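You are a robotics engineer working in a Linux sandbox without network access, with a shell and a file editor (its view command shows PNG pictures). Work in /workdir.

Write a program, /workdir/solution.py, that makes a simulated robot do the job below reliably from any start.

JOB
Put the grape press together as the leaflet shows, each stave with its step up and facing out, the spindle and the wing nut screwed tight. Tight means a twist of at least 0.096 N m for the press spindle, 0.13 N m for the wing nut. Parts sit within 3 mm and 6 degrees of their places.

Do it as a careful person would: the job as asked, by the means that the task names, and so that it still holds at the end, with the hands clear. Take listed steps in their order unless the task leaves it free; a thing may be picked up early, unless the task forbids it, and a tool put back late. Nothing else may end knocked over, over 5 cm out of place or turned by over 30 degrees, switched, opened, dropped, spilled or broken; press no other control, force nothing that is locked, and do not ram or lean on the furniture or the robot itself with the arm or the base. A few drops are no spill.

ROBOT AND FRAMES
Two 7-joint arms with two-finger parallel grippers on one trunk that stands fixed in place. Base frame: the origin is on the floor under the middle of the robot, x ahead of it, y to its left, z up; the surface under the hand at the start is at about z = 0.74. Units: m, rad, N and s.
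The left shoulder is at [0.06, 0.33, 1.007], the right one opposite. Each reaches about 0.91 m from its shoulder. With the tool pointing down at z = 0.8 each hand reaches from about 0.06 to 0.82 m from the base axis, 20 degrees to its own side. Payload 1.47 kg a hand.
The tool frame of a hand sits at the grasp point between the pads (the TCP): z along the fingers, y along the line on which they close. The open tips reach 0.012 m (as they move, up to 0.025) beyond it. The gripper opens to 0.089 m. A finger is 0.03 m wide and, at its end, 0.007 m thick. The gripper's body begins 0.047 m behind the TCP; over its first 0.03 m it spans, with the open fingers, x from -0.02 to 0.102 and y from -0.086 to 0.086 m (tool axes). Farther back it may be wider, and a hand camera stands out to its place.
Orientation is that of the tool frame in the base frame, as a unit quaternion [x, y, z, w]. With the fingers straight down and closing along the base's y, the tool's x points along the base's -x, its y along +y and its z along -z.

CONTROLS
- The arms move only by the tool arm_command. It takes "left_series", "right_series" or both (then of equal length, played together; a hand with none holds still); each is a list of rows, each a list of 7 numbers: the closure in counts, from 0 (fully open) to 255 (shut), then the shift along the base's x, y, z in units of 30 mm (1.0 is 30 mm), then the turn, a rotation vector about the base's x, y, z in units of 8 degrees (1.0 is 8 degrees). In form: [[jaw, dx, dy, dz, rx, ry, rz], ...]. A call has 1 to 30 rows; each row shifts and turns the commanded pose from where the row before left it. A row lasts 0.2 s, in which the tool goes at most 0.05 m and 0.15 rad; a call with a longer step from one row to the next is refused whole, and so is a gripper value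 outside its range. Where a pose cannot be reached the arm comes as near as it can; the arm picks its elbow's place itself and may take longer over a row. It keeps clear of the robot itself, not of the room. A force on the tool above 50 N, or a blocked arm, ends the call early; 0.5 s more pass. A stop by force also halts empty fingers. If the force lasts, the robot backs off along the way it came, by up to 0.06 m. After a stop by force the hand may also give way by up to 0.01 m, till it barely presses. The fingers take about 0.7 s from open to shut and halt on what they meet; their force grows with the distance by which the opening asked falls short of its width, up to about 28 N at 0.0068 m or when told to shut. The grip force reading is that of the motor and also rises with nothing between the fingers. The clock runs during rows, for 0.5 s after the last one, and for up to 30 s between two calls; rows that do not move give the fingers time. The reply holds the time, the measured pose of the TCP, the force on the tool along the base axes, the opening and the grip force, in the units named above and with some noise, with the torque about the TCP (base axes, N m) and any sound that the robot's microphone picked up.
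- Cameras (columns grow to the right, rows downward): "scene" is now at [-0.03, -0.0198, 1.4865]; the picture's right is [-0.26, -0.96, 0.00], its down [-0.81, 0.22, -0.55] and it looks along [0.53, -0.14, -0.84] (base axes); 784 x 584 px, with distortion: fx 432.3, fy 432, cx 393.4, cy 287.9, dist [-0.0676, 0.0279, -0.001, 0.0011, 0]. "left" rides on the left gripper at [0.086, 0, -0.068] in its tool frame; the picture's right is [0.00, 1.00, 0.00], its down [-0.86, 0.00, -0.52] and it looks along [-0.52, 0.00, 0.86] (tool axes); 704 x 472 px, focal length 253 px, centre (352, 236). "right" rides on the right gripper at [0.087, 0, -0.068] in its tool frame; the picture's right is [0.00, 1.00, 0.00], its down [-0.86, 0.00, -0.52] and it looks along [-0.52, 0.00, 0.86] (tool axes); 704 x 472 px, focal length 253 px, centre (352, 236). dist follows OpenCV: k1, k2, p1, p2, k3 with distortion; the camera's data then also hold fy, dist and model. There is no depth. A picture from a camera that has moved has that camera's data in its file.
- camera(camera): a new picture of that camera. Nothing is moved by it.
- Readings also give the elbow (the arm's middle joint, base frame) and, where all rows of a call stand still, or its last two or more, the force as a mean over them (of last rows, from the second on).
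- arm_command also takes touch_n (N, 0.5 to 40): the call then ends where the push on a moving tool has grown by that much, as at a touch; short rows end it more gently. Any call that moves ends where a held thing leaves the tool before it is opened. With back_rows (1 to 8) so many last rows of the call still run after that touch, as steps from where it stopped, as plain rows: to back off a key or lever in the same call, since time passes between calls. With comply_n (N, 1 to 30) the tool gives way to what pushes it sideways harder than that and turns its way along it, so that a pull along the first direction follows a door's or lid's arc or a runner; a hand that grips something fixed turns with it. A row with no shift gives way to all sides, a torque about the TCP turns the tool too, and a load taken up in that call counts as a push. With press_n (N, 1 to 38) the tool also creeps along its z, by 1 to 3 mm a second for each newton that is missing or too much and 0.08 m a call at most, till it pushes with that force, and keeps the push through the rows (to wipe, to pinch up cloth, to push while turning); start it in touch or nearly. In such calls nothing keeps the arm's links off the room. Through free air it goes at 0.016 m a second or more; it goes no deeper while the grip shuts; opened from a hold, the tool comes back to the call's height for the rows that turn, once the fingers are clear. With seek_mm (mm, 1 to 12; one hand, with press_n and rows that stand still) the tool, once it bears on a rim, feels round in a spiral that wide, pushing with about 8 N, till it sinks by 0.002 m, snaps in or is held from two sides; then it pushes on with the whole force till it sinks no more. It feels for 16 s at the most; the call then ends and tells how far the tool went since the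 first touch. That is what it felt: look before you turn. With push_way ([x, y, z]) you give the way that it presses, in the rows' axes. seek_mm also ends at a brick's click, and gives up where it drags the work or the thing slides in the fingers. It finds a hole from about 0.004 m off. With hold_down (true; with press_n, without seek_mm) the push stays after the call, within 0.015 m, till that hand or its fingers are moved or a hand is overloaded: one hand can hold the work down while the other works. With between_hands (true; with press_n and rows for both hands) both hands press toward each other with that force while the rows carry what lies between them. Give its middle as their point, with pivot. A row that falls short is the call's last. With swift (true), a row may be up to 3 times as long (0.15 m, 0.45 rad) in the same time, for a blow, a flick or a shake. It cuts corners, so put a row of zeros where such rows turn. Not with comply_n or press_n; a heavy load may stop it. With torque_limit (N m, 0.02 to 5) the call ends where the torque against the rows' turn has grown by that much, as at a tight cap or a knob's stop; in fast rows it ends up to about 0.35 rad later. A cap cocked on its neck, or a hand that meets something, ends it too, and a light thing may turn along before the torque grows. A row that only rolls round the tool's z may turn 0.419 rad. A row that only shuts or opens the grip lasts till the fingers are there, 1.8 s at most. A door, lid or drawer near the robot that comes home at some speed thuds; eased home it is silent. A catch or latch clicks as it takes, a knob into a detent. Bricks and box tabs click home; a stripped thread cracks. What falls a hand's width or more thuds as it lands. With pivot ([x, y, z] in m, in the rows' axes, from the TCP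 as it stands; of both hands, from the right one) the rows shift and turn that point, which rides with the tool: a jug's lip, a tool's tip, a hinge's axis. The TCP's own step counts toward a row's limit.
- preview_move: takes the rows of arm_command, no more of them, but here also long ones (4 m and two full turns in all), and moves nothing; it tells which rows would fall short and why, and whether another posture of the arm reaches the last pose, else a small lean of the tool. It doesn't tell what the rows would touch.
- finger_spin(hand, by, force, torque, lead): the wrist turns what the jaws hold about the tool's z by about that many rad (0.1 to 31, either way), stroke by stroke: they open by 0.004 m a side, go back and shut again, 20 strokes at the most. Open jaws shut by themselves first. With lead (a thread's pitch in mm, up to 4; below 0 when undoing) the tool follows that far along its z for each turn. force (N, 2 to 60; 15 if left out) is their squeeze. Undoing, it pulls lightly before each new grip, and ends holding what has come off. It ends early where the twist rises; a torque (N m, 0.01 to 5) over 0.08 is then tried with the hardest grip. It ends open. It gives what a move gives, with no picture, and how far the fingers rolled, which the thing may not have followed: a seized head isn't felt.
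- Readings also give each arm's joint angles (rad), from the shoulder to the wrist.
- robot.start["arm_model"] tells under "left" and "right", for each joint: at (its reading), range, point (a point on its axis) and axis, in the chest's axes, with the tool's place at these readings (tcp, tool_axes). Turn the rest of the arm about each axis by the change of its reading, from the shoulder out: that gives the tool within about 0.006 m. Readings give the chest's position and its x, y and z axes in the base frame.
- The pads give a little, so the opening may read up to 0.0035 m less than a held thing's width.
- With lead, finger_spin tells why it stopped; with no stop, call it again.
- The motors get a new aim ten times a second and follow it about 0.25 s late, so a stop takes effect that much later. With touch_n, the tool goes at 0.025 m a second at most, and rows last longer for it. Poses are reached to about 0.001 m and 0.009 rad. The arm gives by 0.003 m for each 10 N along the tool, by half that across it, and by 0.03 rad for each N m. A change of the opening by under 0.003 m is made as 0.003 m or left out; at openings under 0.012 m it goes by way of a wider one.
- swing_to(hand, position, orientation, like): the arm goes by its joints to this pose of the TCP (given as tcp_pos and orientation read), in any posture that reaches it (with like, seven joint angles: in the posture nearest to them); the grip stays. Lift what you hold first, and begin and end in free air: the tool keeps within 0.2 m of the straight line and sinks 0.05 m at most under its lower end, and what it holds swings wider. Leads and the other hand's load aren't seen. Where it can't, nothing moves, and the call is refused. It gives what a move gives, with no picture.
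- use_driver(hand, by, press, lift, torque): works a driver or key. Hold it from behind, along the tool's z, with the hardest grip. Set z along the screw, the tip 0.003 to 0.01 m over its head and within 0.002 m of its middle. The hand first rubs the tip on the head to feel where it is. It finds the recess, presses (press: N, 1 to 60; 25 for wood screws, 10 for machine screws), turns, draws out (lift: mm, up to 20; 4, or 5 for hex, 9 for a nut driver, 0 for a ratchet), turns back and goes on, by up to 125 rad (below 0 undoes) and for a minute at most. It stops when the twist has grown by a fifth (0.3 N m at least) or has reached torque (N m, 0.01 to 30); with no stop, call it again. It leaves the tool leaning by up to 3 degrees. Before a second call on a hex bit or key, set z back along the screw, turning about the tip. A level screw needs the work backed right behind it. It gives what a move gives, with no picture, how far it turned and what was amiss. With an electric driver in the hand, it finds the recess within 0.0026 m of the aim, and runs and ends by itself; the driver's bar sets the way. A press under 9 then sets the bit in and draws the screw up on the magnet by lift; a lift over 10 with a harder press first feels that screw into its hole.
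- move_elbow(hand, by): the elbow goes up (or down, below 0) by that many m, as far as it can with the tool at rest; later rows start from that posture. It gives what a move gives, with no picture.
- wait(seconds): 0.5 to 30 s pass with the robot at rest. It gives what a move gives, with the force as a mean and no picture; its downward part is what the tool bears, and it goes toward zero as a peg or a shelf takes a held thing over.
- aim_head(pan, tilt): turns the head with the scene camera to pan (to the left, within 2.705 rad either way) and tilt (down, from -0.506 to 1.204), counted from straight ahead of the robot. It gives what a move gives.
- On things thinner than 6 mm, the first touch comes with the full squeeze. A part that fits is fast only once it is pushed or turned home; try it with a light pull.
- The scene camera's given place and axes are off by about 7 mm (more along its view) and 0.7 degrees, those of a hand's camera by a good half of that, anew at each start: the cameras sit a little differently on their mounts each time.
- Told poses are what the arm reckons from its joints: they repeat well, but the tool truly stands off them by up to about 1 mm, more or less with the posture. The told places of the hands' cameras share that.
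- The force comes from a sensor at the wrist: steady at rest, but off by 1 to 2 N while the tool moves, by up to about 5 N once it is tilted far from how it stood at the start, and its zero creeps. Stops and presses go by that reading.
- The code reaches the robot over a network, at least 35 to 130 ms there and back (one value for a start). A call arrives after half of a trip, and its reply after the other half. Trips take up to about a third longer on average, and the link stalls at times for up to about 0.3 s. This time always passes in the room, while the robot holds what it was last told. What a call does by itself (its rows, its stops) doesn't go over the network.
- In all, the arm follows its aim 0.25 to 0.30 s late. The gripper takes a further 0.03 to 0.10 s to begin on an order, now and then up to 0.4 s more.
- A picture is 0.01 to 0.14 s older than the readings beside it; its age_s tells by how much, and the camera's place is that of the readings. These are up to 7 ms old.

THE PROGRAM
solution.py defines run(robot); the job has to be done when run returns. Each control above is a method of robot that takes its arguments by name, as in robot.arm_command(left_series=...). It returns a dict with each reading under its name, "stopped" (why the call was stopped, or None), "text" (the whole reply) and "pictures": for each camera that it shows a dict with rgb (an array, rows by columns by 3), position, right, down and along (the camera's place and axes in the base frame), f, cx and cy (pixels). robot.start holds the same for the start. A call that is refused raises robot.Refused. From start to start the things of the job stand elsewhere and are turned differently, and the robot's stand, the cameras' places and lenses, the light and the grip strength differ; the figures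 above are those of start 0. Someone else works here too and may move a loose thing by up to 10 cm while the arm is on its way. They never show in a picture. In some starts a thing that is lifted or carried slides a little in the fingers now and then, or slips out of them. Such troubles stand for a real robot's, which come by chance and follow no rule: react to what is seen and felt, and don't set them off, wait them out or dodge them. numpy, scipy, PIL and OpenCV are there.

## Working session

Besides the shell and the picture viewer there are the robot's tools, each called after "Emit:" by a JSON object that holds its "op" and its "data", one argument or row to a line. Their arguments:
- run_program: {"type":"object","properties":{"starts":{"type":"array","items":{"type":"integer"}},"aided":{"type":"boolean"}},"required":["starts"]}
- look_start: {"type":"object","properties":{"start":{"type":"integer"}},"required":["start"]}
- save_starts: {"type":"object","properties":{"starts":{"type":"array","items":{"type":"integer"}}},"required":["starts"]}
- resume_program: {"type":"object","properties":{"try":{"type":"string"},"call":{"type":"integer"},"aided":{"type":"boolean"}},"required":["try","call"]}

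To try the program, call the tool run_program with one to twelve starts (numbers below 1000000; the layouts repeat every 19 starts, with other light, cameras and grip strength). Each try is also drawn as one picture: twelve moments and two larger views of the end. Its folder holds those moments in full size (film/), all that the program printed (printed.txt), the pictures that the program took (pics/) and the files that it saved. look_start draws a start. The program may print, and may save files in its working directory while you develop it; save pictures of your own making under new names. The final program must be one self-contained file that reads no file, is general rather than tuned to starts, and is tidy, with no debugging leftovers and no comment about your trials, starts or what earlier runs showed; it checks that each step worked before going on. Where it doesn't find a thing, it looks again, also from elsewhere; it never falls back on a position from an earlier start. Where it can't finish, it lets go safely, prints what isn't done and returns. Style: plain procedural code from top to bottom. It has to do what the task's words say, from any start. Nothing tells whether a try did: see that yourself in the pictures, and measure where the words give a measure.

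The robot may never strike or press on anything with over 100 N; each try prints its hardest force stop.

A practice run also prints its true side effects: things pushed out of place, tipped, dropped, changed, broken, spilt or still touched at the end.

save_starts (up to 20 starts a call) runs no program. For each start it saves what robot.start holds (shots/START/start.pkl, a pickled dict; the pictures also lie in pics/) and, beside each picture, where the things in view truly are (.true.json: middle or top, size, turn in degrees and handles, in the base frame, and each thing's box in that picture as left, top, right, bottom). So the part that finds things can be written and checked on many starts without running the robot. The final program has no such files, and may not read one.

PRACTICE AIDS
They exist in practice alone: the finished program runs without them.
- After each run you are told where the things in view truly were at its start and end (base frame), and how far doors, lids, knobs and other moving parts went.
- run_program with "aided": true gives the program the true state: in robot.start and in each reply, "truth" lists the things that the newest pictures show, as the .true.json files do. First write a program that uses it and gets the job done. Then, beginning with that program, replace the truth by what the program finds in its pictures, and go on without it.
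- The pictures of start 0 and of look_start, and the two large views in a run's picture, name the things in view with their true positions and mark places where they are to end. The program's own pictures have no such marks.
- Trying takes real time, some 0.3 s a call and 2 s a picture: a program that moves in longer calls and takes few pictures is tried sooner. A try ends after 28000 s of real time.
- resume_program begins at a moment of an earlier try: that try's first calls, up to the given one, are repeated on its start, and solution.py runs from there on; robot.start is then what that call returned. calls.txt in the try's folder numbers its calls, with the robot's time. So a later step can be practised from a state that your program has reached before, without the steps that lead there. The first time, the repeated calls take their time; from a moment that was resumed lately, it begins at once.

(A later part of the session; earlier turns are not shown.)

```bash
cd /workdir && wc -l src/*.py && cat src/10_head.py src/20_shapes.py
```

```text
   81 src/10_head.py
  196 src/20_shapes.py
  186 src/30_vision.py
  181 src/40_motion.py
  169 src/50_find.py
  252 src/60_handle.py
  253 src/70_job.py
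  101 src/99_hook.py
 1419 total
"""Puts the grape press together in the order of its leaflet.

Parts are found by fitting their edges in the pictures of the hand cameras, and are set in by feel.
Lengths are in metres and angles in degrees. A pose is a 4 x 4 matrix in the base frame; a part's own
frame lies in the middle of its underside, with z up.
"""
import cv2
import numpy as np
from scipy.spatial.transform import Rotation

robot = None
state = {}


class Trouble(Exception):
    """A step went wrong."""


def attempt(step, *arguments):
    """Runs a step. Gives what went wrong, or None."""
    try:
        step(*arguments)
    except Trouble as trouble:
        return str(trouble)
    return None


# ---------------------------------------------------------------- poses

def pose_of(place=(0, 0, 0), yaw=0.0, pitch=0.0, roll=0.0):
    pose = np.eye(4)
    pose[:3, :3] = Rotation.from_euler("ZYX", [yaw, pitch, roll], degrees=True).as_matrix()
    pose[:3, 3] = place
    return pose


def nudge(step):
    """The pose for a shift and a rotation vector, six numbers in all."""
    pose = pose_of(step[:3])
    pose[:3, :3] = Rotation.from_rotvec(step[3:]).as_matrix()
    return pose


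def shifted(pose, x=0.0, y=0.0, z=0.0):
    return pose_of((x, y, z)) @ pose


def aim(place, facing, lean=0.0):
    """A tool pose with the fingers down and the camera toward facing; with lean the fingers point that way too."""
    return pose_of(place, facing, -lean) @ np.diag([1, -1, -1, 1])


def carry(pose, points):
    return np.asarray(points, float) @ pose[:3, :3].T + pose[:3, 3]


def inverse(pose):
    return np.linalg.inv(pose)


def yaw_of(pose):
    return np.degrees(np.arctan2(pose[1, 0], pose[0, 0]))


def tilt_of(pose):
    return np.degrees(np.arccos(min(1.0, abs(pose[2, 2]))))


def wrap(angle, period=360.0):
    return (angle + period / 2) % period - period / 2


def heading(angle):
    return np.array([np.cos(np.radians(angle)), np.sin(np.radians(angle)), 0.0])


def apart(a, b):
    """The level distance between two poses."""
    return np.linalg.norm(a[:2, 3] - b[:2, 3])


# ---------------------------------------------------------------- shapes of the parts

def polygon(apothem, sides=0, x=0.0, y=0.0, turn=0.0):
    """Corners of a regular polygon with a side facing along x; without a number of sides, of a circle."""
    sides = sides or max(12, int(apothem * 3000))
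    angles = (np.arange(sides) + 0.5) * 2 * np.pi / sides + np.radians(turn)
    return np.c_[np.cos(angles), np.sin(angles)] * apothem / np.cos(np.pi / sides) + [x, y]


def rectangle(x0, x1, y0, y1, turn=0.0):
    return np.array([[x0, y0], [x1, y0], [x1, y1], [x0, y1]]) @ pose_of(yaw=turn)[:2, :2].T


def line(a, b):
    """Samples of a straight edge: rows of a point and the direction there."""
    a, b = np.array(a, float), np.array(b, float)
    length = np.linalg.norm(b - a)
    count = max(1, int(length / 0.002))
    along = (np.arange(count)[:, None] + 1) / (count + 1)
    return np.c_[a + along * (b - a), np.tile((b - a) / length, (count, 1))]


def outline(corners, z):
    return np.vstack([line([*a, z], [*b, z]) for a, b in zip(corners, np.roll(corners, -1, axis=0))])


def ring(radius, z, sides=0, **where):
    return outline(polygon(radius, sides, **where), z)


def prism(corners, z0, z1):
    """A convex solid: rows of an outward normal and its offset."""
    steps = np.roll(corners, -1, axis=0) - corners
    normals = np.c_[steps[:, 1], -steps[:, 0]] / np.linalg.norm(steps, axis=1)[:, None]
    walls = np.c_[normals, np.zeros(len(corners)), (normals * corners).sum(1)]
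    return np.vstack([walls, [0, 0, 1, z1], [0, 0, -1, -z0]])


def cylinder(radius, z0, z1):
    return prism(polygon(radius, 16), z0, z1)


def moved(pose, edges):
    return np.c_[carry(pose, edges[:, :3]), edges[:, 3:] @ pose[:3, :3].T]


def moved_solids(pose, solids):
    result = []
    for solid in solids:
        normals = solid[:, :3] @ pose[:3, :3].T
        result.append(np.c_[normals, solid[:, 3] + normals @ pose[:3, 3]])
    return result


def shape(name, edges, solids=(), yaws=(0,), **facts):
    """A part: its edges, a thinned set of them for searching, the solids that can hide them, and its turns."""
    thinned = [edge[np.linspace(0, len(edge) - 1, min(len(edge), 28)).astype(int)] for edge in edges]
    return dict(name=name, edges=np.vstack(edges), sparse=np.vstack(thinned), solids=list(solids), yaws=list(yaws),
                groups=edges, **facts)


def joined(name, members):
    """One shape of several parts, each with its pose."""
    return shape(name, [moved(pose, part["edges"]) for part, pose in members],
                 [solid for part, pose in members for solid in moved_solids(pose, part["solids"])])


def pinch(x, z, facing, lean=0.0, turn=0.0):
    """A grip, as the pose of the point between the fingertips in the part's frame."""
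    return pose_of(yaw=turn) @ aim((x, 0, z), facing, lean)


def lies(turns, width, radius, depth, heights, lean=30, slant=0):
    """Ways for a part to lie, each with the turn that brings its underside to x, that radius from its axis.

    The fingers reach past the axis by depth. The first grip leans, so that the part can be raised to within slant.
    """
    grips = [aim((heights[0], 0, 0.015 * np.sin(np.radians(lean)) - depth), 0, -lean)]
    grips += [aim((z, 0, -depth), facing) for z in heights for facing in (0, 180)]
    grips = [pose_of(pitch=-90) @ grip for grip in grips]
    return [dict(turn=pose_of(yaw=turn), width=width, radius=radius, slant=slant, grips=grips) for turn in turns]


def flanks(radius, z0, z1):
    """The outline of a cylinder that is seen from x."""
    return np.vstack([line([0, y, z0], [0, y, z1]) for y in (radius, -radius)])


# A part's bulk is the room that it takes. Its width is the opening of the jaws that hold it by one of its grips.
# Its side edges are those that show when it lies on a side; those of a round part are given as seen from x.
ROUND = range(0, 360, 15)

BASE = shape(
    "press base",
    [ring(0.11185, 0.056), ring(0.10705, 0.056), ring(0.0138, 0.056), ring(0.0063, 0.056),
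     ring(0.0024, 0.0695, y=0.0892), ring(0.0024, 0.0695, y=-0.0892)],
    bulk=cylinder(0.115, 0, 0.07))

DISC = shape(
    "drain disc",
    [ring(0.0618, 0.0027), ring(0.0204, 0.0155), ring(0.0152, 0.0155)],
    [cylinder(0.0204, 0, 0.0155), cylinder(0.0618, 0, 0.0027)],
    bulk=cylinder(0.062, 0, 0.016), width=0.0407, grips=[pinch(0, 0.0048, facing) for facing in ROUND])

HOOP_WALL = [prism(rectangle(0.0643, 0.0845, -0.021, 0.021, turn), 0, 0.022) for turn in range(0, 360, 30)]
EARS = shape(
    "ears",
    [np.vstack([line([x, side * 0.086, 0.022], [x, side * 0.101, 0.022]) for x in (-0.0105, -0.0045, 0.0045, 0.0105)])
     for side in (-1, 1)], HOOP_WALL)
POCKET_HOOP = shape(
    "pocket hoop",
    [ring(0.0845, 0.022, 12), ring(0.0643, 0.022, 12), EARS["edges"],
     np.vstack([outline(rectangle(0.0675, 0.0805, -0.0145, 0.0145, turn), 0.022) for turn in range(0, 360, 30)])],
    HOOP_WALL,
    yaws=range(-90, 90, 5), bulk=cylinder(0.09, 0, 0.022), width=0.02,
    grips=[pinch(0.0744, 0.004, facing, turn=turn) for turn in (0, 30, 150, 180, 210, 330) for facing in (90, -90)])

STAVE_BODY, STAVE_TENON = rectangle(-0.00555, 0.00555, -0.01366, 0.01366), rectangle(-0.0056, 0.0009, -0.0116, 0.0116)
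STAVE = shape(
    "stave",
    [outline(STAVE_TENON, 0.105), outline(STAVE_BODY, 0.0868), outline(STAVE_BODY, 0),
     np.vstack([line([*corner, 0], [*corner, 0.085]) for corner in STAVE_BODY]),
     np.vstack([line([*corner, 0.087], [*corner, 0.104]) for corner in STAVE_TENON])],
    [prism(STAVE_BODY, 0, 0.0868), prism(STAVE_TENON, 0.08, 0.105)],
    bulk=prism(STAVE_BODY, 0, 0.105), width=0.0118,
    grips=[pinch(0, 0.065, facing, lean) for facing in (90, -90) for lean in (0, 8, -8)],
    lies=lies((0, 180), 0.0273, 0.0056, 0.0027, (0.065, 0.04, 0.018))
    + lies((90, 270), 0.0111, 0.0137, 0.008, (0.065, 0.04, 0.018)))

TOP_HOOP = shape(
    "top hoop",
    [ring(0.0802, 0.020), ring(0.0772, 0.020), ring(0.0802, 0.0025), ring(0.077, 0.0018)],
    [prism(rectangle(0.0775, 0.0805, -0.008, 0.008, turn), 0, 0.020) for turn in range(0, 360, 10)],
    bulk=cylinder(0.081, 0, 0.02), width=0.004,
    grips=[pinch(0.0785, 0.009, facing, turn=turn) for turn in ROUND for facing in (90, -90)])

SPINDLE = shape(
    "spindle",
    [ring(0.00605, 0.1403), ring(0.006, 0)], [cylinder(0.0078, 0.010, 0.139), cylinder(0.006, 0, 0.010)],
    bulk=cylinder(0.008, 0, 0.1403), width=0.016, grips=[pinch(0, 0.076, facing) for facing in ROUND],
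    lies=lies(range(360), 0.016, 0.008, 0.005, (0.074, 0.048, 0.092, 0.028, 0.112)), round=True,
    side_edges=[flanks(0.008, 0.012, 0.135)[::2], line([0.008, 0, 0.01], [0.008, 0, 0.028]),
                [[0.008, 0, z, 0, 1, 0] for z in np.arange(0.034, 0.135, 0.004)]])

STAND = shape(
    "spindle's stand",
    [ring(0.026, 0.0465, 4), ring(0.0088, 0.0465), ring(0.00605, 0.1473)],
    [cylinder(0.008, 0, 0.145)], yaws=range(-45, 45, 6), bulk=cylinder(0.035, 0, 0.148))

EMPTY_STAND = shape("empty stand", [ring(0.026, 0.0465, 4)], bulk=cylinder(0.035, 0, 0.047))

PLATE = shape(
    "pressing plate",
    [ring(0.063, 0.014), ring(0.019, 0.056), ring(0.0088, 0.056)],
    [cylinder(0.019, 0, 0.056), cylinder(0.063, 0, 0.014)],
    bulk=cylinder(0.063, 0, 0.056), width=0.036, grips=[pinch(0, 0.038, facing) for facing in ROUND])

BLOCK = shape(
    "block",
    [ring(0.025, 0.0283), ring(0.0093, 0.0283), ring(0.025, 0.0)], [cylinder(0.025, 0, 0.0283)],
    bulk=cylinder(0.025, 0, 0.0283), width=0.05,
    grips=[pinch(0, 0.014, facing, lean) for facing in ROUND for lean in (22, 32)],
    lies=lies(range(360), 0.05, 0.025, 0.01, (0.014,), 10, 25), round=True,
    side_edges=[flanks(0.025, 0, 0.0283), ring(0.0093, 0)])


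def wings(*corners):
    """Edges on both faces of both wings of the nut, along these corners."""
    return np.vstack([line([end * x0, y, z0], [end * x1, y, z1]) for end in (1, -1) for y in (0.0037, -0.0037)
                      for (x0, z0), (x1, z1) in zip(corners, corners[1:])])


NUT = shape(
    "wing nut",
    [ring(0.01417, 0.0252), ring(0.0088, 0.0252), ring(0.0208, 0.0023),
     wings((0.016, 0.0264), (0.027, 0.0376), (0.037, 0.0364))],
    [cylinder(0.0142, 0, 0.0252)] + [prism(rectangle(x0, 0.038, -0.0037, 0.0037, turn), 0.008, z1)
                                     for x0, z1 in ((0.014, 0.026), (0.024, 0.032)) for turn in (0, 180)],
    yaws=range(-90, 90, 10), bulk=cylinder(0.04, 0, 0.038), width=0.0278,
    grips=[pinch(0, 0.008, facing) for facing in (-22.5, 157.5)],
    lies=lies((90, 270), 0.076, 0.0208, 0.002, (0.031,), 10, 25),
    side_edges=[ring(0.0208, 0)[::2], ring(0.0088, 0),
                wings((0.014, 0.007), (0.031, 0.012), (0.038, 0.031), (0.036, 0.0366))[::2]])

SLOTS = [pose_of((x, y, 0.0054)) for x in (0.03, -0.03) for y in np.arange(-2.5, 3) * 0.05]


def rack_with(slots):
    """The rack with staves in these slots."""
    rails = [rectangle(0.0129, 0.0471, -0.1502, 0.1502, turn) for turn in (0, 180)]
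    edges = [outline(rail, 0.0258) for rail in rails]
    edges += [np.vstack([moved(SLOTS[slot], outline(corners, z)) for slot in slots[half::2]])
              for corners, z in ((STAVE_TENON, 0.105), (STAVE_BODY, 0.0868)) for half in range(min(2, len(slots)))]
    solids = [solid for slot in slots for solid in moved_solids(SLOTS[slot], STAVE["solids"])]
    return shape("stave rack", edges, solids + [prism(rail, 0, 0.0258) for rail in rails], yaws=range(90, 270, 2),
                 bulk=prism(rectangle(-0.048, 0.048, -0.151, 0.151), 0, 0.111 if slots else 0.026))
```

```bash
cd /workdir && cat src/30_vision.py
```

```text
# ---------------------------------------------------------------- seeing

def tip_depth(width):
    """How far the fingertips reach beyond the TCP at this opening."""
    return np.sqrt(0.055 ** 2 - (width / 2 - 0.009) ** 2) - 0.030


def finger_solids(width):
    tip, half = tip_depth(width), width / 2
    solids = [prism(rectangle(-0.03, 0.04, -0.1, 0.1), -0.1, -0.045)]
    for turn in (0, 180):
        solids.append(prism(rectangle(-0.018, 0.018, half - 0.0005, half + 0.011, turn), -0.06, tip + 0.002))
        solids.append(prism(rectangle(-0.020, 0.020, half - 0.0005, half + 0.020, turn), -0.06, tip - 0.014))
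        solids.append(prism(rectangle(-0.022, 0.022, half - 0.0005, 0.1, turn), -0.06, tip - 0.040))
    return solids


def told_camera(picture):
    pose = pose_of(picture["position"])
    pose[:3, :3] = Rotation.from_matrix(np.c_[picture["right"], picture["down"], picture["along"]]).as_matrix()
    return pose


def make_view(hand, picture, width):
    image = 255 * (np.asarray(picture["rgb"], np.float32) / 255) ** 0.7
    told = told_camera(picture)
    tool = told @ inverse(state[hand]["camera"])
    return dict(hand=hand, image=cv2.GaussianBlur(image, (0, 0), 0.6), told=told, tool=tool,
                f=picture["f"], centre=np.array([picture["cx"] - 0.5, picture["cy"] - 0.5]),
                solids=moved_solids(tool, finger_solids(width)))


def camera_of(view):
    return view["told"] @ nudge(state[view["hand"]]["mount"])


def project(view, points):
    local = carry(inverse(camera_of(view)), points)
    return local[..., :2] / np.maximum(local[..., 2:], 0.005) * view["f"] + view["centre"]


def project_edges(view, points, directions):
    """Pixels of edge samples, and the edges' unit normals in the picture."""
    pixels = project(view, points)
    along = project(view, points + directions * 1e-4) - pixels
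    return pixels, along[..., ::-1] * [1, -1] / (np.linalg.norm(along, axis=-1, keepdims=True) + 1e-9)


def in_picture(view, pixels):
    return ((pixels > 5) & (pixels < np.array(view["image"].shape[1::-1]) - 6)).all(-1)


def hidden(eye, points, solids):
    """Which points have one of the solids between them and the eye."""
    rays = eye - points
    result = np.zeros(len(points), bool)
    for solid in solids:
        slope = rays @ solid[:, :3].T + 1e-12
        crossing = (solid[:, 3] - 0.0004 - points @ solid[:, :3].T) / slope
        enter = np.where(slope < 0, crossing, 0).max(1)
        leave = np.where(slope > 0, crossing, 1).min(1)
        result |= enter < leave
    return result


def edge_field(view):
    """Per pixel, the direction of the edge as a doubled angle, with a length near 1 on any clear edge."""
    if "field" not in view:
        gx, gy = (cv2.Sobel(view["image"], cv2.CV_32F, *order) / 8 for order in ((1, 0), (0, 1)))
        xx, yy, xy = (gx * gx).sum(2), (gy * gy).sum(2), (gx * gy).sum(2)
        scale = (xx + yy + cv2.GaussianBlur(xx + yy, (0, 0), 2)) / 2 + 25
        view["field"] = cv2.GaussianBlur(np.dstack([(xx - yy) / scale, 2 * xy / scale]), (0, 0), 0.8)
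    return view["field"]


def edge_agreement(view, x, y, z, dx, dy, dz):
    """How well the picture agrees with each of these edge samples, given in the camera's frame."""
    f, cx, cy = np.float32([view["f"], *view["centre"]])
    depth = np.maximum(z, 0.005)
    u, v = x / depth, y / depth
    du, dv = dx - u * dz, dy - v * dz
    seen = cv2.remap(edge_field(view), u * f + cx, v * f + cy, cv2.INTER_LINEAR)
    return (seen[..., 0] * (dv * dv - du * du) - seen[..., 1] * 2 * du * dv) / (du * du + dv * dv + 1e-9)


def edge_scores(view, part, pose, places, solids=()):
    """How well the picture agrees with the edges of the part, turned as in pose, at each of the places."""
    edges = moved(pose, part["sparse"])
    edges = edges[~hidden(camera_of(view)[:3, 3], edges[:, :3], [*moved_solids(pose, part["solids"]), *solids])]
    to_camera = inverse(camera_of(view))
    samples = moved(to_camera, edges).T.astype(np.float32)
    shifts = ((places - pose[:3, 3]) @ to_camera[:3, :3].T).astype(np.float32)
    scores = [edge_agreement(view, *(samples[:3, None] + shift.T[..., None]), *samples[3:]).sum(1)
              for shift in np.array_split(shifts, len(places) // 300 + 1)]
    return np.concatenate(scores) / max(10, len(edges))


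def agreement(view, part, pose, solids=()):
    return edge_scores(view, part, pose, pose[None, :3, 3], solids)[0]


def grid(centre, span, step, heights=(0.0,)):
    xs = np.arange(-round(span / step), round(span / step) + 1) * step
    return np.stack(np.meshgrid(xs, xs, heights), -1).reshape(-1, 3) + centre


def search(view, part, poses, places, solids=()):
    """For each of the places, the best score among the turns of these poses, and which pose gave it."""
    scores = np.array([edge_scores(view, part, pose, places, solids) for pose in poses])
    return scores.max(0), scores.argmax(0)


def best_near(view, part, pose, span, heights=(0.0,), turns=(0.0,), solids=()):
    """The pose that agrees best with the picture, up to span from the given one."""
    poses, places = [pose @ pose_of(yaw=turn) for turn in turns], grid(pose[:3, 3], span, 0.001, heights)
    scores, which = search(view, part, poses, places, solids)
    return shifted(poses[which[scores.argmax()]], *(places[scores.argmax()] - pose[:3, 3]))


def match(view, part, pose, reach, solids=()):
    """Pairs the part's visible edge samples with edges of the picture up to reach pixels away."""
    edges = moved(pose, part["edges"])
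    pixels, normals = project_edges(view, edges[:, :3], edges[:, 3:])
    blocking = [*view["solids"], *moved_solids(pose, part["solids"]), *solids]
    visible = in_picture(view, pixels) & ~hidden(camera_of(view)[:3, 3], edges[:, :3], blocking)
    points, pixels, normals = part["edges"][visible, :3], pixels[visible], normals[visible]
    if not len(points):
        return dict(view=view, points=points, pixels=pixels, normals=normals, visible=0, close=0)
    steps = np.arange(-reach - 0.5, reach + 0.51, 0.25)
    probes = (pixels[:, None] + normals[:, None] * steps[:, None]).astype(np.float32)
    colours = cv2.remap(view["image"], probes[..., 0], probes[..., 1], cv2.INTER_CUBIC)
    contrast, steps = np.linalg.norm(colours[:, 4:] - colours[:, :-4], axis=2), steps[2:-2]
    before, here, after = contrast[:, :-2], contrast[:, 1:-1], contrast[:, 2:]
    worth = np.sqrt(here) * (here >= before) * (here > after) * (here > 5) * np.exp(-0.5 * (steps[1:-1] / reach) ** 2)
    best = np.arange(len(points)), worth.argmax(1)
    a, b, c = before[best], here[best], after[best]
    offsets = steps[1:-1][best[1]] + 0.125 * (a - c) / np.minimum(a - 2 * b + c, -1e-6)
    found = worth[best] > 0
    return dict(view=view, points=points[found], pixels=(pixels + normals * offsets[:, None])[found],
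                normals=normals[found], visible=len(points), close=int((found & (abs(offsets) < 0.8)).sum()))


def solve(matches, start, change, slack, tolerance, tune=False):
    """Refines the change of a pose, and with tune the camera's mount, to bring the edges onto their matches."""
    arm = state[matches[0]["view"]["hand"]]
    weight = 1 / np.r_[slack, MOUNT_SLACK if tune else [1e-9] * 6] ** 2
    for _ in range(5):
        pose = start @ nudge(change)
        normal, gradient = np.diag(weight), weight * np.r_[change, arm["mount"] * tune]
        for found in matches:
            view, points, normals = found["view"], found["points"], found["normals"]
            to_camera = inverse(camera_of(view)) @ pose
            local = carry(to_camera, points)
            flat = local[:, :2] / local[:, 2:]
            error = ((flat * view["f"] + view["centre"] - found["pixels"]) * normals).sum(1)
            pull = np.c_[normals, -(normals * flat).sum(1)] * view["f"] / local[:, 2:]
            own = pull @ to_camera[:3, :3]
            rows = np.c_[own, np.cross(points, own), -pull, -np.cross(local, pull)]
            trust = 1 / (1 + (error / tolerance) ** 2) / 0.6 ** 2
            normal += rows.T @ (rows * trust[:, None])
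            gradient += rows.T @ (error * trust)
        step = -np.linalg.solve(normal, gradient)
        change = change + step[:6]
        if tune:
            arm["mount"] = arm["mount"] + step[6:]
    return change


def fit(views, part, start, slack, solids=(), tune=False, reaches=(3, 2, 1.5, 1.5)):
    """Fits the part to the views. Gives its pose and the share of its visible edges that were seen there."""
    change = np.zeros(6)
    for reach in reaches:
        matches = [match(view, part, start @ nudge(change), reach, solids) for view in views]
        change = solve(matches, start, change, slack, reach / 4, tune)
    pose = start @ nudge(change)
    matches = [match(view, part, pose, 1.5, solids) for view in views]
    return pose, sum(m["close"] for m in matches) / max(30, sum(m["visible"] for m in matches))


MOUNT_SLACK = [0.004] * 3 + [0.01] * 3
LYING = [0.005, 0.005, 0.0003, 1e-5, 1e-5, 0.05]
PINCHED = [0.001, 0.0005, 0.002, 0.004, 0.005, 0.01]
SAGGING = [0.001, 0.0005, 0.002, 0.015, 0.005, 0.01]
FREE = [0.01] * 3 + [0.05] * 3
```

```bash
cd /workdir && cat src/40_motion.py src/50_find.py
```

```text
# ---------------------------------------------------------------- moving

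HANDS = ("left", "right")
PARKS = dict(left=aim((0.30, 0.36, 1.10), 0), right=aim((0.30, -0.46, 1.10), 0))
FULL_OPENING = 0.0888


def call(control, **arguments):
    state["reading"] = getattr(robot, control)(**arguments)
    return state["reading"]


def reading(hand, name):
    return np.array(state["reading"][f"{hand}_{name}"])


def tool(hand):
    pose = pose_of(reading(hand, "tcp_pos"))
    pose[:3, :3] = Rotation.from_quat(reading(hand, "orientation")).as_matrix()
    return pose


def hang(hand):
    """How far the hand and its load reach below the TCP."""
    load = state[hand]["load"]
    return max(0.025, 0.005 + inverse(load["held"])[2, 3]) if load else 0.025


def check_hold(hand):
    load = state[hand]["load"]
    if load and reading(hand, "grip_width") < 0.002:
        state[hand]["load"], state["lost"] = None, tool(hand)
        raise Trouble(f"the {load['part']['name']} slipped out of the fingers")


def outward(hand, pose):
    """The level vector from the shoulder to the pose."""
    return (pose[:3, 3] - state[hand]["shoulder"]) * [1, 1, 0]


def bearing(hand, pose):
    return np.degrees(np.arctan2(*outward(hand, pose)[1::-1]))


def wrist_turn(hand, pose):
    """How far the camera is turned from the side of the hand that looks away from the shoulder."""
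    x, y, _ = outward(hand, pose) @ pose[:3, :3]
    return np.degrees(np.arctan2(y, x))


def wrist(hand, pose):
    return carry(pose, -0.076 * heading(wrist_turn(hand, pose)) - [0, 0, 0.247])


def stretch(hand, pose):
    return np.linalg.norm(wrist(hand, pose) - state[hand]["shoulder"])


def reaches(hand, pose):
    return abs(wrist_turn(hand, pose)) < 158 and 0.15 < stretch(hand, pose) < 0.636 and wrist(hand, pose)[2] > 0.85


def posture(hand, pose):
    """Joint angles for the pose with the elbow upright."""
    model = state[hand]["model"]
    first, last = model["axis"][0][2], -np.dot(model["axis"][6], model["tool_axes"][2])
    joints = np.radians([first * bearing(hand, pose), 0, 0, 110, 0, 75, last * wrist_turn(hand, pose)])
    for _ in range(15):
        link, points, axes = state["chest"], [], []
        for at, point, axis, joint in zip(model["at"], np.array(model["point"]), np.array(model["axis"]), joints):
            points.append(carry(link, point))
            axes.append(link[:3, :3] @ axis)
            link = link @ nudge(np.r_[point, axis * (joint - at)]) @ pose_of(-point)
        tcp = carry(link, model["tcp"])
        turn = Rotation.from_matrix(pose[:3, :3] @ np.array(model["tool_axes"]) @ link[:3, :3].T).as_rotvec()
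        slopes = np.c_[np.cross(axes, tcp - points), axes].T * [1, 1, 0, 1, 1, 1, 1]
        step = slopes.T @ np.linalg.solve(slopes @ slopes.T + 1e-4 * np.eye(6), np.r_[pose[:3, 3] - tcp, turn])
        joints = joints + step / max(1, abs(step).max() / 0.4)
    return np.clip(joints, -3.05, 3.05)


def swing(hand, pose, halvings=2):
    """Moves the arm by its joints. Where there is no direct way, it goes by a pose halfway, or else straight."""
    try:
        reply = call("swing_to", hand=hand, position=pose[:3, 3].tolist(), like=posture(hand, pose).tolist(),
                     orientation=Rotation.from_matrix(pose[:3, :3]).as_quat().tolist())
    except robot.Refused:
        if halvings:
            middle = (state[hand]["aim"] + pose) / 2
            facing = bearing(hand, middle) + (wrist_turn(hand, state[hand]["aim"]) + wrist_turn(hand, pose)) / 2
            swing(hand, aloft(hand, aim(middle[:3, 3], facing)), halvings - 1)
            swing(hand, pose, halvings - 1)
        elif not move(hand, pose) or abs(tool(hand) - pose).max() > 0.03:
            raise Trouble(f"the {hand} arm can't get to {pose[:3, 3].round(2)}")
        return
    state[hand].update(aim=tool(hand) if reply["stopped"] else pose, settled=False)
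    check_hold(hand)
    if reply["stopped"]:
        raise Trouble(f"the {hand} arm was stopped on its way")


def play(hand, rows, **options):
    """Runs rows of a shift and a rotation vector, then rests. Tells whether they ran to their end."""
    series = [[state[hand]["jaw"], *np.divide(row[:3], 0.03).tolist(), *(np.degrees(row[3:]) / 8).tolist()]
              for row in [*rows, np.zeros(6), np.zeros(6)]]
    reply = call("arm_command", **{f"{hand}_series": series}, **options)
    start, total = state[hand]["aim"], np.sum([np.zeros(6), *rows], axis=0)
    if reply["stopped"] and total[:3].any():
        total *= np.clip((tool(hand) - start)[:3, 3] @ total[:3] / (total[:3] @ total[:3]), 0, 1)
    commanded = pose_of(start[:3, 3]) @ nudge(total) @ shifted(start, *-start[:3, 3])
    if "now the measured one" in reply["text"] or abs(commanded - tool(hand)).max() > 0.03:
        commanded = tool(hand)
    state[hand].update(aim=commanded, settled=True)
    check_hold(hand)
    return not reply["stopped"]


def move(hand, goal, step=0.03, **options):
    """Moves the tool along a straight line. Tells whether it got there without being stopped."""
    start = state[hand]["aim"]
    change = np.r_[(goal - start)[:3, 3], Rotation.from_matrix(goal[:3, :3] @ start[:3, :3].T).as_rotvec()]
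    count = min(28, int(max(np.linalg.norm(change[:3]) / step, np.linalg.norm(change[3:]) / 0.12)) + 1)
    return play(hand, [change / count] * count, **options)


def rise(hand, height, **options):
    return move(hand, shifted(state[hand]["aim"], z=height), **options)


def sink(hand, level, **options):
    return rise(hand, level - state[hand]["aim"][2, 3], **options)


def set_jaws(hand, width):
    state[hand]["jaw"] = int(np.clip(round(255 * (1 - width / FULL_OPENING)), 0, 255))
    play(hand, [np.zeros(6)])


def eased(hand, pose):
    """The pose, leant about the lowest point of the hand and its load as far as it takes to reach it."""
    pivot = pose[:3, 3] - [0, 0, hang(hand)]
    for lean in range(0, 46, 3):
        turn = np.radians(lean) * heading(bearing(hand, pose) - 90)
        leant = nudge(np.r_[pivot, turn]) @ shifted(pose, *-pivot)
        if reaches(hand, leant):
            return leant
    return pose


def aloft(hand, pose):
    """The pose, raised so that the hand and its load pass over everything."""
    ceiling = max([0.89] + [thing["pose"][2, 3] + thing["part"]["bulk"][-2, 3] for thing in things_about()])
    load = state[hand]["load"]
    margin = 0.06 if load and load["part"] is SPINDLE else 0.025
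    return eased(hand, shifted(pose, z=max(0, ceiling + margin + hang(hand) - pose[2, 3])))


def travel(hand, goal):
    """Takes the hand up, over everything and down to the goal. The other hand makes way first."""
    for other in HANDS:
        if other != hand and goal is not PARKS[hand] and apart(tool(other), PARKS[other]) > 0.01:
            travel(other, PARKS[other])
    state["last"] = hand
    start, goal = state[hand]["aim"], eased(hand, goal)
    if aloft(hand, start)[2, 3] > start[2, 3] + 0.005 and not move(hand, aloft(hand, start)):
        raise Trouble(f"the {hand} arm was stopped on its way up")
    if aloft(hand, goal)[2, 3] < goal[2, 3] + 0.005:
        swing(hand, goal)
        return
    swing(hand, aloft(hand, goal))
    if not move(hand, goal, step=0.015):
        raise Trouble(f"the {hand} arm was stopped on its way down")


def look(hand):
    if not state[hand]["settled"]:
        call("wait", seconds=0.6)
        state[hand]["settled"] = True
    return make_view(hand, robot.camera(camera=hand)["pictures"][hand], float(reading(hand, "grip_width")))


# ---------------------------------------------------------------- finding the parts

# Places of the TCP from which the table is surveyed, counted from the press.
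OUTLOOKS = [("right", -0.14, -0.36), ("right", -0.20, 0.02), ("left", -0.14, 0.36), ("left", 0.04, 0.30),
            ("right", -0.02, -0.24), ("right", -0.24, -0.24), ("left", -0.24, 0.22), ("left", -0.04, 0.46)]

# Wrist turn, lean, roll, shift toward the shoulder and across, and height of the views that calibrate a camera.
CALIBRATION_VIEWS = [(0, 0, 0, 0, 0, 0.206), (120, 0, 0, 0.02, 0.05, 0.196), (80, 0, 0, 0.08, -0.03, 0.196),
                     (90, 0, 22, 0, 0, 0.196), (0, 30, 0, 0.08, 0, 0.186), (-80, 0, 0, 0.08, 0.03, 0.196),
                     (-90, 25, 0, 0.03, 0.06, 0.186), (-120, 0, 0, 0.02, -0.05, 0.196)]


def things_about():
    """Every thing whose place is known, loose or built in."""
    return state["loose"] + [dict(part=part, pose=state["press"] @ seat) for part, seat in state["built"]]


def solids_about(but=None):
    return [solid for thing in things_about() if thing is not but
            for solid in moved_solids(thing["pose"], thing["part"]["solids"])]


def gaps(points, but=None):
    """How far each point is from the nearest known thing."""
    result = np.full(len(points), 1.0)
    for thing in things_about():
        if thing is not but:
            bulk = moved_solids(thing["pose"], [thing["part"]["bulk"]])[0]
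            result = np.minimum(result, (points @ bulk[:, :3].T - bulk[:, 3]).max(1))
    return result


def levelled(hand, pose):
    """The pose set on the table as this arm reckons it."""
    return pose_of((*pose[:2, 3], state[hand]["table"]), yaw_of(pose))


def refit(view, part, pose, span=0.005, solids=()):
    """Fits a part that stands up to span from the pose. Gives the pose and how much of the part was seen."""
    turns = np.arange(-4, 5) if len(part["yaws"]) > 1 else [0]
    pose, seen = fit([view], part, best_near(view, part, pose, span, turns=turns, solids=solids), LYING, solids)
    if part is POCKET_HOOP:
        pose = max((pose @ pose_of(yaw=turn) for turn in range(-60, 91, 30)),
                   key=lambda turned: agreement(view, EARS, turned, view["solids"]))
    return pose, seen


def stands_at(view, part, pose, least):
    """The part's exact pose, if the picture agrees at least so well with a part standing here, else None."""
    pose, _ = refit(view, part, pose, 0.002, solids_about())
    return pose if agreement(view, part, pose, view["solids"] + solids_about()) > least else None


def look_over(hand, pose, turn):
    """Looks down on a place, with the wrist at this turn."""
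    facing = bearing(hand, pose) + turn
    travel(hand, aloft(hand, aim(pose[:3, 3] - 0.03 * heading(facing), facing, 10)))
    return look(hand)


def candidates(view, part, centre, span, but=None):
    """The likeliest places of the part on the table, up to span round the centre, and how much of it is seen there."""
    places = grid(levelled(view["hand"], centre)[:3, 3], span, 0.003)
    places = places[in_picture(view, project(view, places))]
    places = places[gaps(places + [0, 0, 0.001], but) > 0.01]
    if len(places):
        poses = [pose_of(np.median(places, axis=0), yaw) for yaw in part["yaws"]]
        scores, which = search(view, part, poses, places)
        for _ in range(3):
            best = scores.argmax()
            scores[np.linalg.norm(places - places[best], axis=1) < 0.02] = -1
            yield refit(view, part, pose_of(places[best], part["yaws"][which[best]]), 0.004)


def scan(view, part, centre, span, but=None):
    """The sightings of the part up to span round the centre, with their worth, best first."""
    sightings = []
    for pose, seen in candidates(view, part, centre, span, but):
        score = agreement(view, part, pose)
        if seen > 0.6 and score > 0.42 and seen + score > 1.25:
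            sightings.append((seen + score, pose))
    return sorted(sightings, key=lambda sighting: -sighting[0])


def overviews(first):
    """Views of the table from one outlook after the other, beginning with this hand."""
    for hand, x, y in sorted(OUTLOOKS, key=lambda outlook: outlook[0] != first):
        place = state["press"][:3, 3] + [x, y, 0.31]
        ahead = max(0, 0.37 - place[0])
        travel(hand, aim(place + [ahead, 0, 0], 0, 25 - 140 * ahead))
        yield look(hand)


def survey(parts, first):
    """Looks over the table till these parts are seen clearly, and notes where they are."""
    doubtful = [dict(part=part, worth=0.0) for part in parts]
    for view in overviews(first):
        for thing in doubtful:
            for worth, pose in scan(view, thing["part"], view["tool"], 0.42, but=thing)[:1]:
                if not thing["worth"]:
                    state["loose"].append(thing)
                if worth > thing["worth"]:
                    thing.update(worth=worth, pose=pose)
        doubtful = [thing for thing in doubtful if thing["worth"] < 1.4]
        if not doubtful:
            return


def notes_on(part):
    return [thing for thing in state["loose"] if thing["part"] is part]


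def find(part):
    """The note on a loose thing. Where there is none, the table is searched again, at last for a fallen part."""
    if not notes_on(part) and part is not STAVE and part is not SPINDLE:
        survey([part], state["last"])
    if not notes_on(part) and "grips" in part:
        recover(part)
    if not notes_on(part):
        raise Trouble(f"the {part['name']} wasn't found")
    return notes_on(part)[0]


def forget(thing):
    state["loose"] = [other for other in state["loose"] if other is not thing]


def find_base():
    """The rough place of the press base, from a camera that isn't calibrated yet."""
    for x, y in ((0.42, -0.10), (0.42, -0.30), (0.44, 0.05), (0.55, -0.15)):
        travel("right", aim((x, y, 1.06), 0, 25))
        view = look("right")
        places = grid((x + 0.1, y, 0.74), 0.35, 0.003, (-0.008, 0, 0.008))
        places = places[in_picture(view, project(view, places))]
        place = places[search(view, BASE, [pose_of(np.median(places, axis=0))], places)[0].argmax()]
        pose, seen = fit([view], BASE, pose_of(place), FREE)
        if seen > 0.55:
            return pose_of((*pose[:2, 3], 0.74))
    raise Trouble("the press base wasn't found")


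def calibrate(hand):
    """Finds how the hand's camera sits on its mount, and the press's exact place, from views of the base."""
    press, views, matches = state["press"], [], []
    way, excess = bearing(hand, press), max(0, np.linalg.norm(outward(hand, press)) - 0.64)
    for turn, lean, roll, back, across, height in CALIBRATION_VIEWS:
        place = press[:3, 3] - heading(way) * (excess + back) + heading(way + 90) * across + [0, 0, height]
        travel(hand, aim(place, way + turn, lean) @ pose_of(roll=-roll))
        view = look(hand)
        pose, seen = fit([view], BASE, best_near(view, BASE, press, 0.022, np.arange(-0.012, 0.013, 0.003)), FREE)
        if seen > 0.5:
            views.append(view)
            matches.append(match(view, BASE, pose, 1.5))
    if len(views) < 6:
        return False
    slack, change = [0.02, 0.02, 0.01, 1e-5, 1e-5, 0.02], np.zeros(6)
    for tolerance in (10, 1):
        change = solve(matches, press, change, slack, tolerance, tune=True)
    pose = max((press @ nudge(change) @ pose_of(yaw=turn) for turn in np.arange(-45, 45, 0.5)),
               key=lambda turned: sum(agreement(view, BASE, turned) for view in views))
    pose, seen = fit(views, BASE, pose, slack, tune=True, reaches=(2, 1.5, 1.5))
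    if seen < 0.7:
        state[hand]["mount"] = np.zeros(6)
        return False
    state["press"] = pose
    state[hand].update(press=pose, table=pose[2, 3])
    return True
```

```bash
cd /workdir && cat src/60_handle.py
```

```text
# ---------------------------------------------------------------- handling a part

def hand_points(width):
    """Points on the outside of the hand at this opening, in the tool frame."""
    half, tip = width / 2, tip_depth(width)
    layers = [(-0.015, 0.015, half + 0.008, tip), (-0.018, 0.018, half + 0.02, tip - 0.025),
              (-0.04, 0.04, half + 0.045, -0.047), (0, 0.105, 0.03, -0.047), (-0.05, 0.05, 0.06, -0.12)]
    return np.vstack([outline(rectangle(x0, x1, -y, y), z)[::4, :3] for x0, x1, y, z in layers])


def grip_pose(part, grip):
    """The pose of the tool in the part's frame."""
    return grip @ pose_of((0, 0, -tip_depth(part["width"])))


def ease(hand, pose, turn=0.0):
    """How easy a tool pose is: the arm short but not folded, the wrist at this turn, the camera over the table."""
    if not (reaches(hand, pose) and reaches(hand, shifted(pose, z=0.025))):
        return -np.inf
    camera = carry(pose, (0.1, 0, -0.05))
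    return -(np.linalg.norm(outward(hand, pose)) + 2 * max(0, 0.25 - stretch(hand, pose))
             + abs(wrist_turn(hand, pose) - turn) / 2000 + np.linalg.norm(camera[:2] - [0.3, state["press"][1, 3]]) / 2)


def best_seat(hand, held, seats, turn=0.0):
    """Of these equally good seats in the press, the easiest for a part that lies so in the tool frame."""
    return max(((ease(hand, state["press"] @ seat @ inverse(held), turn), seat) for seat in seats),
               key=lambda choice: choice[0])


def room(pose, points, but=None):
    """What the room round these points of a thing at this pose is worth, on the scale of ease."""
    return 20 * min(0.02, gaps(carry(pose, points), but).min())


def choose_grip(thing, part, pose, seats):
    """The hand and the grip with which the part at this pose is best taken to one of the seats."""
    points, best = hand_points(part["width"] + 0.016), (-np.inf, None, None)
    for hand in HANDS:
        for grip in (grip_pose(part, grip) for grip in part["grips"]):
            worth = ease(hand, pose @ grip)
            if worth > -np.inf:
                worth += room(pose @ grip, points, but=thing) + best_seat(hand, inverse(grip), seats)[0]
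            best = max(best, (worth, hand, grip), key=lambda choice: choice[0])
    if best[1] is None:
        forget(thing)
        raise Trouble(f"the {part['name']} lies out of reach")
    return best[1:]


def sight(hand, thing, goal, opening):
    """Looks at a thing from over its grip and notes its exact pose. Gives the view, or None if it isn't there."""
    travel(hand, shifted(goal, z=0.075))
    set_jaws(hand, opening)
    view = look(hand)
    pose, seen = refit(view, thing["part"], levelled(hand, thing["pose"]), 0.006, solids_about(but=thing))
    sightings = scan(view, thing["part"], thing["pose"], 0.13, but=thing) if seen < 0.55 else []
    if sightings:
        thing["pose"] = sightings[0][1]
    elif seen > 0.45:
        thing["pose"] = pose
        return view
    else:
        forget(thing)
    return None


def grasp(hand, part, pose, grip, depth=0.0):
    """Goes down round the part at this pose, shuts the jaws and lifts it, out of a hole of that depth."""
    goal = pose @ grip
    if not (move(hand, shifted(goal, z=0.04), step=0.015) and move(hand, shifted(goal, z=0.01), step=0.005, touch_n=4)
            and move(hand, goal, step=0.003, touch_n=4)):
        raise Trouble(f"the fingers struck something at the {part['name']}")
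    error = inverse(tool(hand)) @ goal
    set_jaws(hand, 0)
    if abs(reading(hand, "grip_width") - part["width"]) > min(0.004, part["width"] / 2):
        state["missed"] = part
        raise Trouble(f"the {part['name']} isn't between the fingers")
    held = nudge([error[0, 3], 0, error[2, 3], 0, error[0, 2], 0]) @ inverse(grip)
    state[hand]["load"] = dict(part=part, held=held, home=pose, depth=depth)
    if not rise(hand, depth + 0.02, step=0.008):
        raise Trouble(f"the {part['name']} is stuck")


def let_go(hand):
    state[hand]["load"] = None
    set_jaws(hand, min(FULL_OPENING, reading(hand, "grip_width") + 0.01))
    rise(hand, 0.025, step=0.01)


def fetch(sought, seats, part=None, at=np.eye(4), depth=0.0):
    """Finds a loose thing and picks it up, or the part that stands at a place in it. Gives the hand and the thing."""
    part = part or sought
    for _ in range(6):
        thing = find(sought)
        hand, grip = choose_grip(thing, part, thing["pose"] @ at, seats)
        if sight(hand, thing, thing["pose"] @ at @ grip, part["width"] + 0.02):
            grasp(hand, part, thing["pose"] @ at, grip, depth)
            return hand, thing
    raise Trouble(f"the {part['name']} wasn't seen clearly")


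def see_load(view):
    """Notes how far the held part has slid and sagged in the fingers."""
    load = state[view["hand"]]["load"]
    tips = view["tool"] @ pose_of((0, 0, tip_depth(load["part"]["width"])))
    lie = inverse(tips) @ view["tool"] @ load["held"]
    held = joined("load", [(load["part"], lie)])
    slack, sags = (SAGGING, (0, 2)) if abs(lie[1, 3]) > 0.03 else (PINCHED, (0,))
    starts = [tips @ pose_of((x, 0, z), roll=sag * np.sign(lie[1, 3]))
              for x in np.arange(-2, 3) * 0.0025 for z in np.arange(7) * 0.0025 for sag in sags]
    pose, seen = max((fit([view], held, start, slack) for start in starts),
                     key=lambda found: found[1] - 10 * np.linalg.norm((found[0] - tips)[:3, 3]))
    if seen > 0.55:
        load["held"] = inverse(view["tool"]) @ pose @ lie


def load_solids(view):
    load = state[view["hand"]]["load"]
    return moved_solids(view["tool"] @ load["held"], load["part"]["solids"]) if load else []


def see_press(view, solids=()):
    """Notes where the press stands, as this arm reckons it in its present posture."""
    arm, press, solids = state[view["hand"]], joined("press", state["built"]), [*load_solids(view), *solids]
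    slack = [*LYING[:5], 0.003 if len(state["built"]) > 2 else 1e-5]
    for span, turns in ((0.003, [0]), (0.11, range(-14, 15, 2))):
        start = best_near(view, press, levelled(view["hand"], arm["press"]), span, turns=turns, solids=solids)
        pose, seen = fit([view], press, start, slack, solids)
        if seen > 0.48:
            shift = apart(pose, state["press"])
            state["press"] = arm["press"] = pose
            if shift > 0.01:
                raise Trouble("the press has been moved")
            return
    raise Trouble("the press isn't seen")


def goal_for(hand, seat):
    """The tool's pose for the held part to be in this seat."""
    return state["press"] @ seat @ inverse(state[hand]["load"]["held"])


def bring(hand, seat, entry):
    """Carries the held part over its seat and looks."""
    travel(hand, shifted(goal_for(hand, seat), z=entry + 0.03))
    view = look(hand)
    if state[hand]["load"]["part"] is not SPINDLE:
        see_load(view)
    see_press(view)


def touch_down(hand, goal):
    """Lowers the held part till it bears, which is due at the goal, and notes how far it has slid in the fingers."""
    if not move(hand, shifted(goal, z=-0.006), step=0.002, touch_n=4):
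        load = state[hand]["load"]
        load["held"] = load["held"] @ pose_of((0, 0, goal[2, 3] - tool(hand)[2, 3]))
    rise(hand, 0.008, step=0.004)


def slide_home(hand, level, doubt):
    """Lowers the held part till the tool is at about this level, more firmly where the part sticks."""
    for force in (7, 10, 15, 20):
        sink(hand, level - 0.002, step=0.0015, touch_n=force)
        if tool(hand)[2, 3] < level + doubt:
            return


def set_in(hand, goal, entry, play, doubt=0.003):
    """Lowers the held part to the goal. Where it stops at the entry, that high over it, tries places round about."""
    foot, tried = state[hand]["load"]["held"][:3, 3], []
    offsets = grid(np.zeros(3), 4 * play, play / 3)
    oddness = np.linalg.norm(offsets / [1.5, 1, 1], axis=1) / play
    move(hand, shifted(goal, z=entry + 0.008), step=0.003, touch_n=3)
    for offset in offsets[oddness.argsort()[:(oddness < 3.2).sum()]]:
        wanted = carry(goal, foot + offset)[:2]
        if any(np.linalg.norm(wanted - place) < play for place in tried):
            continue
        if tried:
            rise(hand, 0.006, step=0.004)
        move(hand, shifted(state[hand]["aim"], *(wanted - carry(tool(hand), foot)[:2])), step=0.003)
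        sink(hand, goal[2, 3] + max(entry - 0.008, -0.002), step=0.001, touch_n=4)
        if not entry or tool(hand)[2, 3] < goal[2, 3] + entry - 1.6 * doubt:
            slide_home(hand, goal[2, 3], doubt)
            return
        tried.append(carry(tool(hand), foot)[:2])
    raise Trouble(f"the {state[hand]['load']['part']['name']} doesn't go in")


def confirm(hand, part, seat):
    """Checks in a picture, if need be from other sides, that the part sits in its seat, and notes it as built in."""
    move(hand, eased(hand, shifted(state[hand]["aim"], z=0.05)))
    for turn in (None, 70, -70):
        view = look_over(hand, state["press"] @ seat, turn) if turn else look(hand)
        see_press(view, moved_solids(state["press"] @ seat, part["solids"]))
        wanted = state["press"] @ seat
        pose = stands_at(view, part, wanted, 0.48)
        if pose is not None and apart(pose, wanted) < 0.005 and abs(yaw_of(inverse(wanted) @ pose)) < 15:
            state["built"].append((part, inverse(state["press"]) @ pose))
            state[hand]["due"] = None
            return
    raise Trouble(f"the {part['name']} isn't seen in its seat")


def built_in(part, seat):
    return any(other is part and np.linalg.norm((pose - seat)[:3, 3]) < 0.01 for other, pose in state["built"])


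def seats_at(height, turns=ROUND):
    return [pose_of((0, 0, height), turn) for turn in turns]


def put_on(part, seats, entry, play, short=0.0):
    """Puts a part into its seat. The hand can't follow it the last short way, on which it drifts toward the hand."""
    if built_in(part, seats[0]):
        return
    hand, thing = fetch(part, seats)
    seat = best_seat(hand, state[hand]["load"]["held"], seats)[1]
    state[hand]["due"] = part, seat
    bring(hand, seat, entry)
    drift = pose_of((0, short * state[hand]["load"]["held"][1, 3], 0))
    set_in(hand, shifted(goal_for(hand, seat) @ drift, z=short), entry - short, play)
    forget(thing)
    let_go(hand)
    confirm(hand, part, seat)


def put_down(hand, pose, depth):
    goal = pose @ inverse(state[hand]["load"]["held"])
    travel(hand, shifted(goal, z=depth + 0.03))
    set_in(hand, goal, depth, 0.0012)


def side_places(hand, step):
    """Places on the table on the hand's side of the press."""
    side = 1 if hand == "left" else -1
    return grid(levelled(hand, state["press"])[:3, 3] + [-0.04, side * 0.25, 0], 0.08, step)


def free_hand(hand):
    """Puts what the hand holds back, or else aside, and opens it. A part that has left it may be in its seat."""
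    load, due = state[hand]["load"], state[hand]["due"]
    near = due and apart(tool(hand), state["press"]) < 0.13
    state[hand]["due"] = None
    if load and attempt(put_down, hand, load["home"], load["depth"]) and state[hand]["load"]:
        places = side_places(hand, 0.02)
        put_down(hand, pose_of(places[gaps(places).argmax()], yaw_of(load["home"])), 0)
    if state[hand]["jaw"] == 255:
        let_go(hand)
    if near and not load:
        confirm(hand, *due)
```

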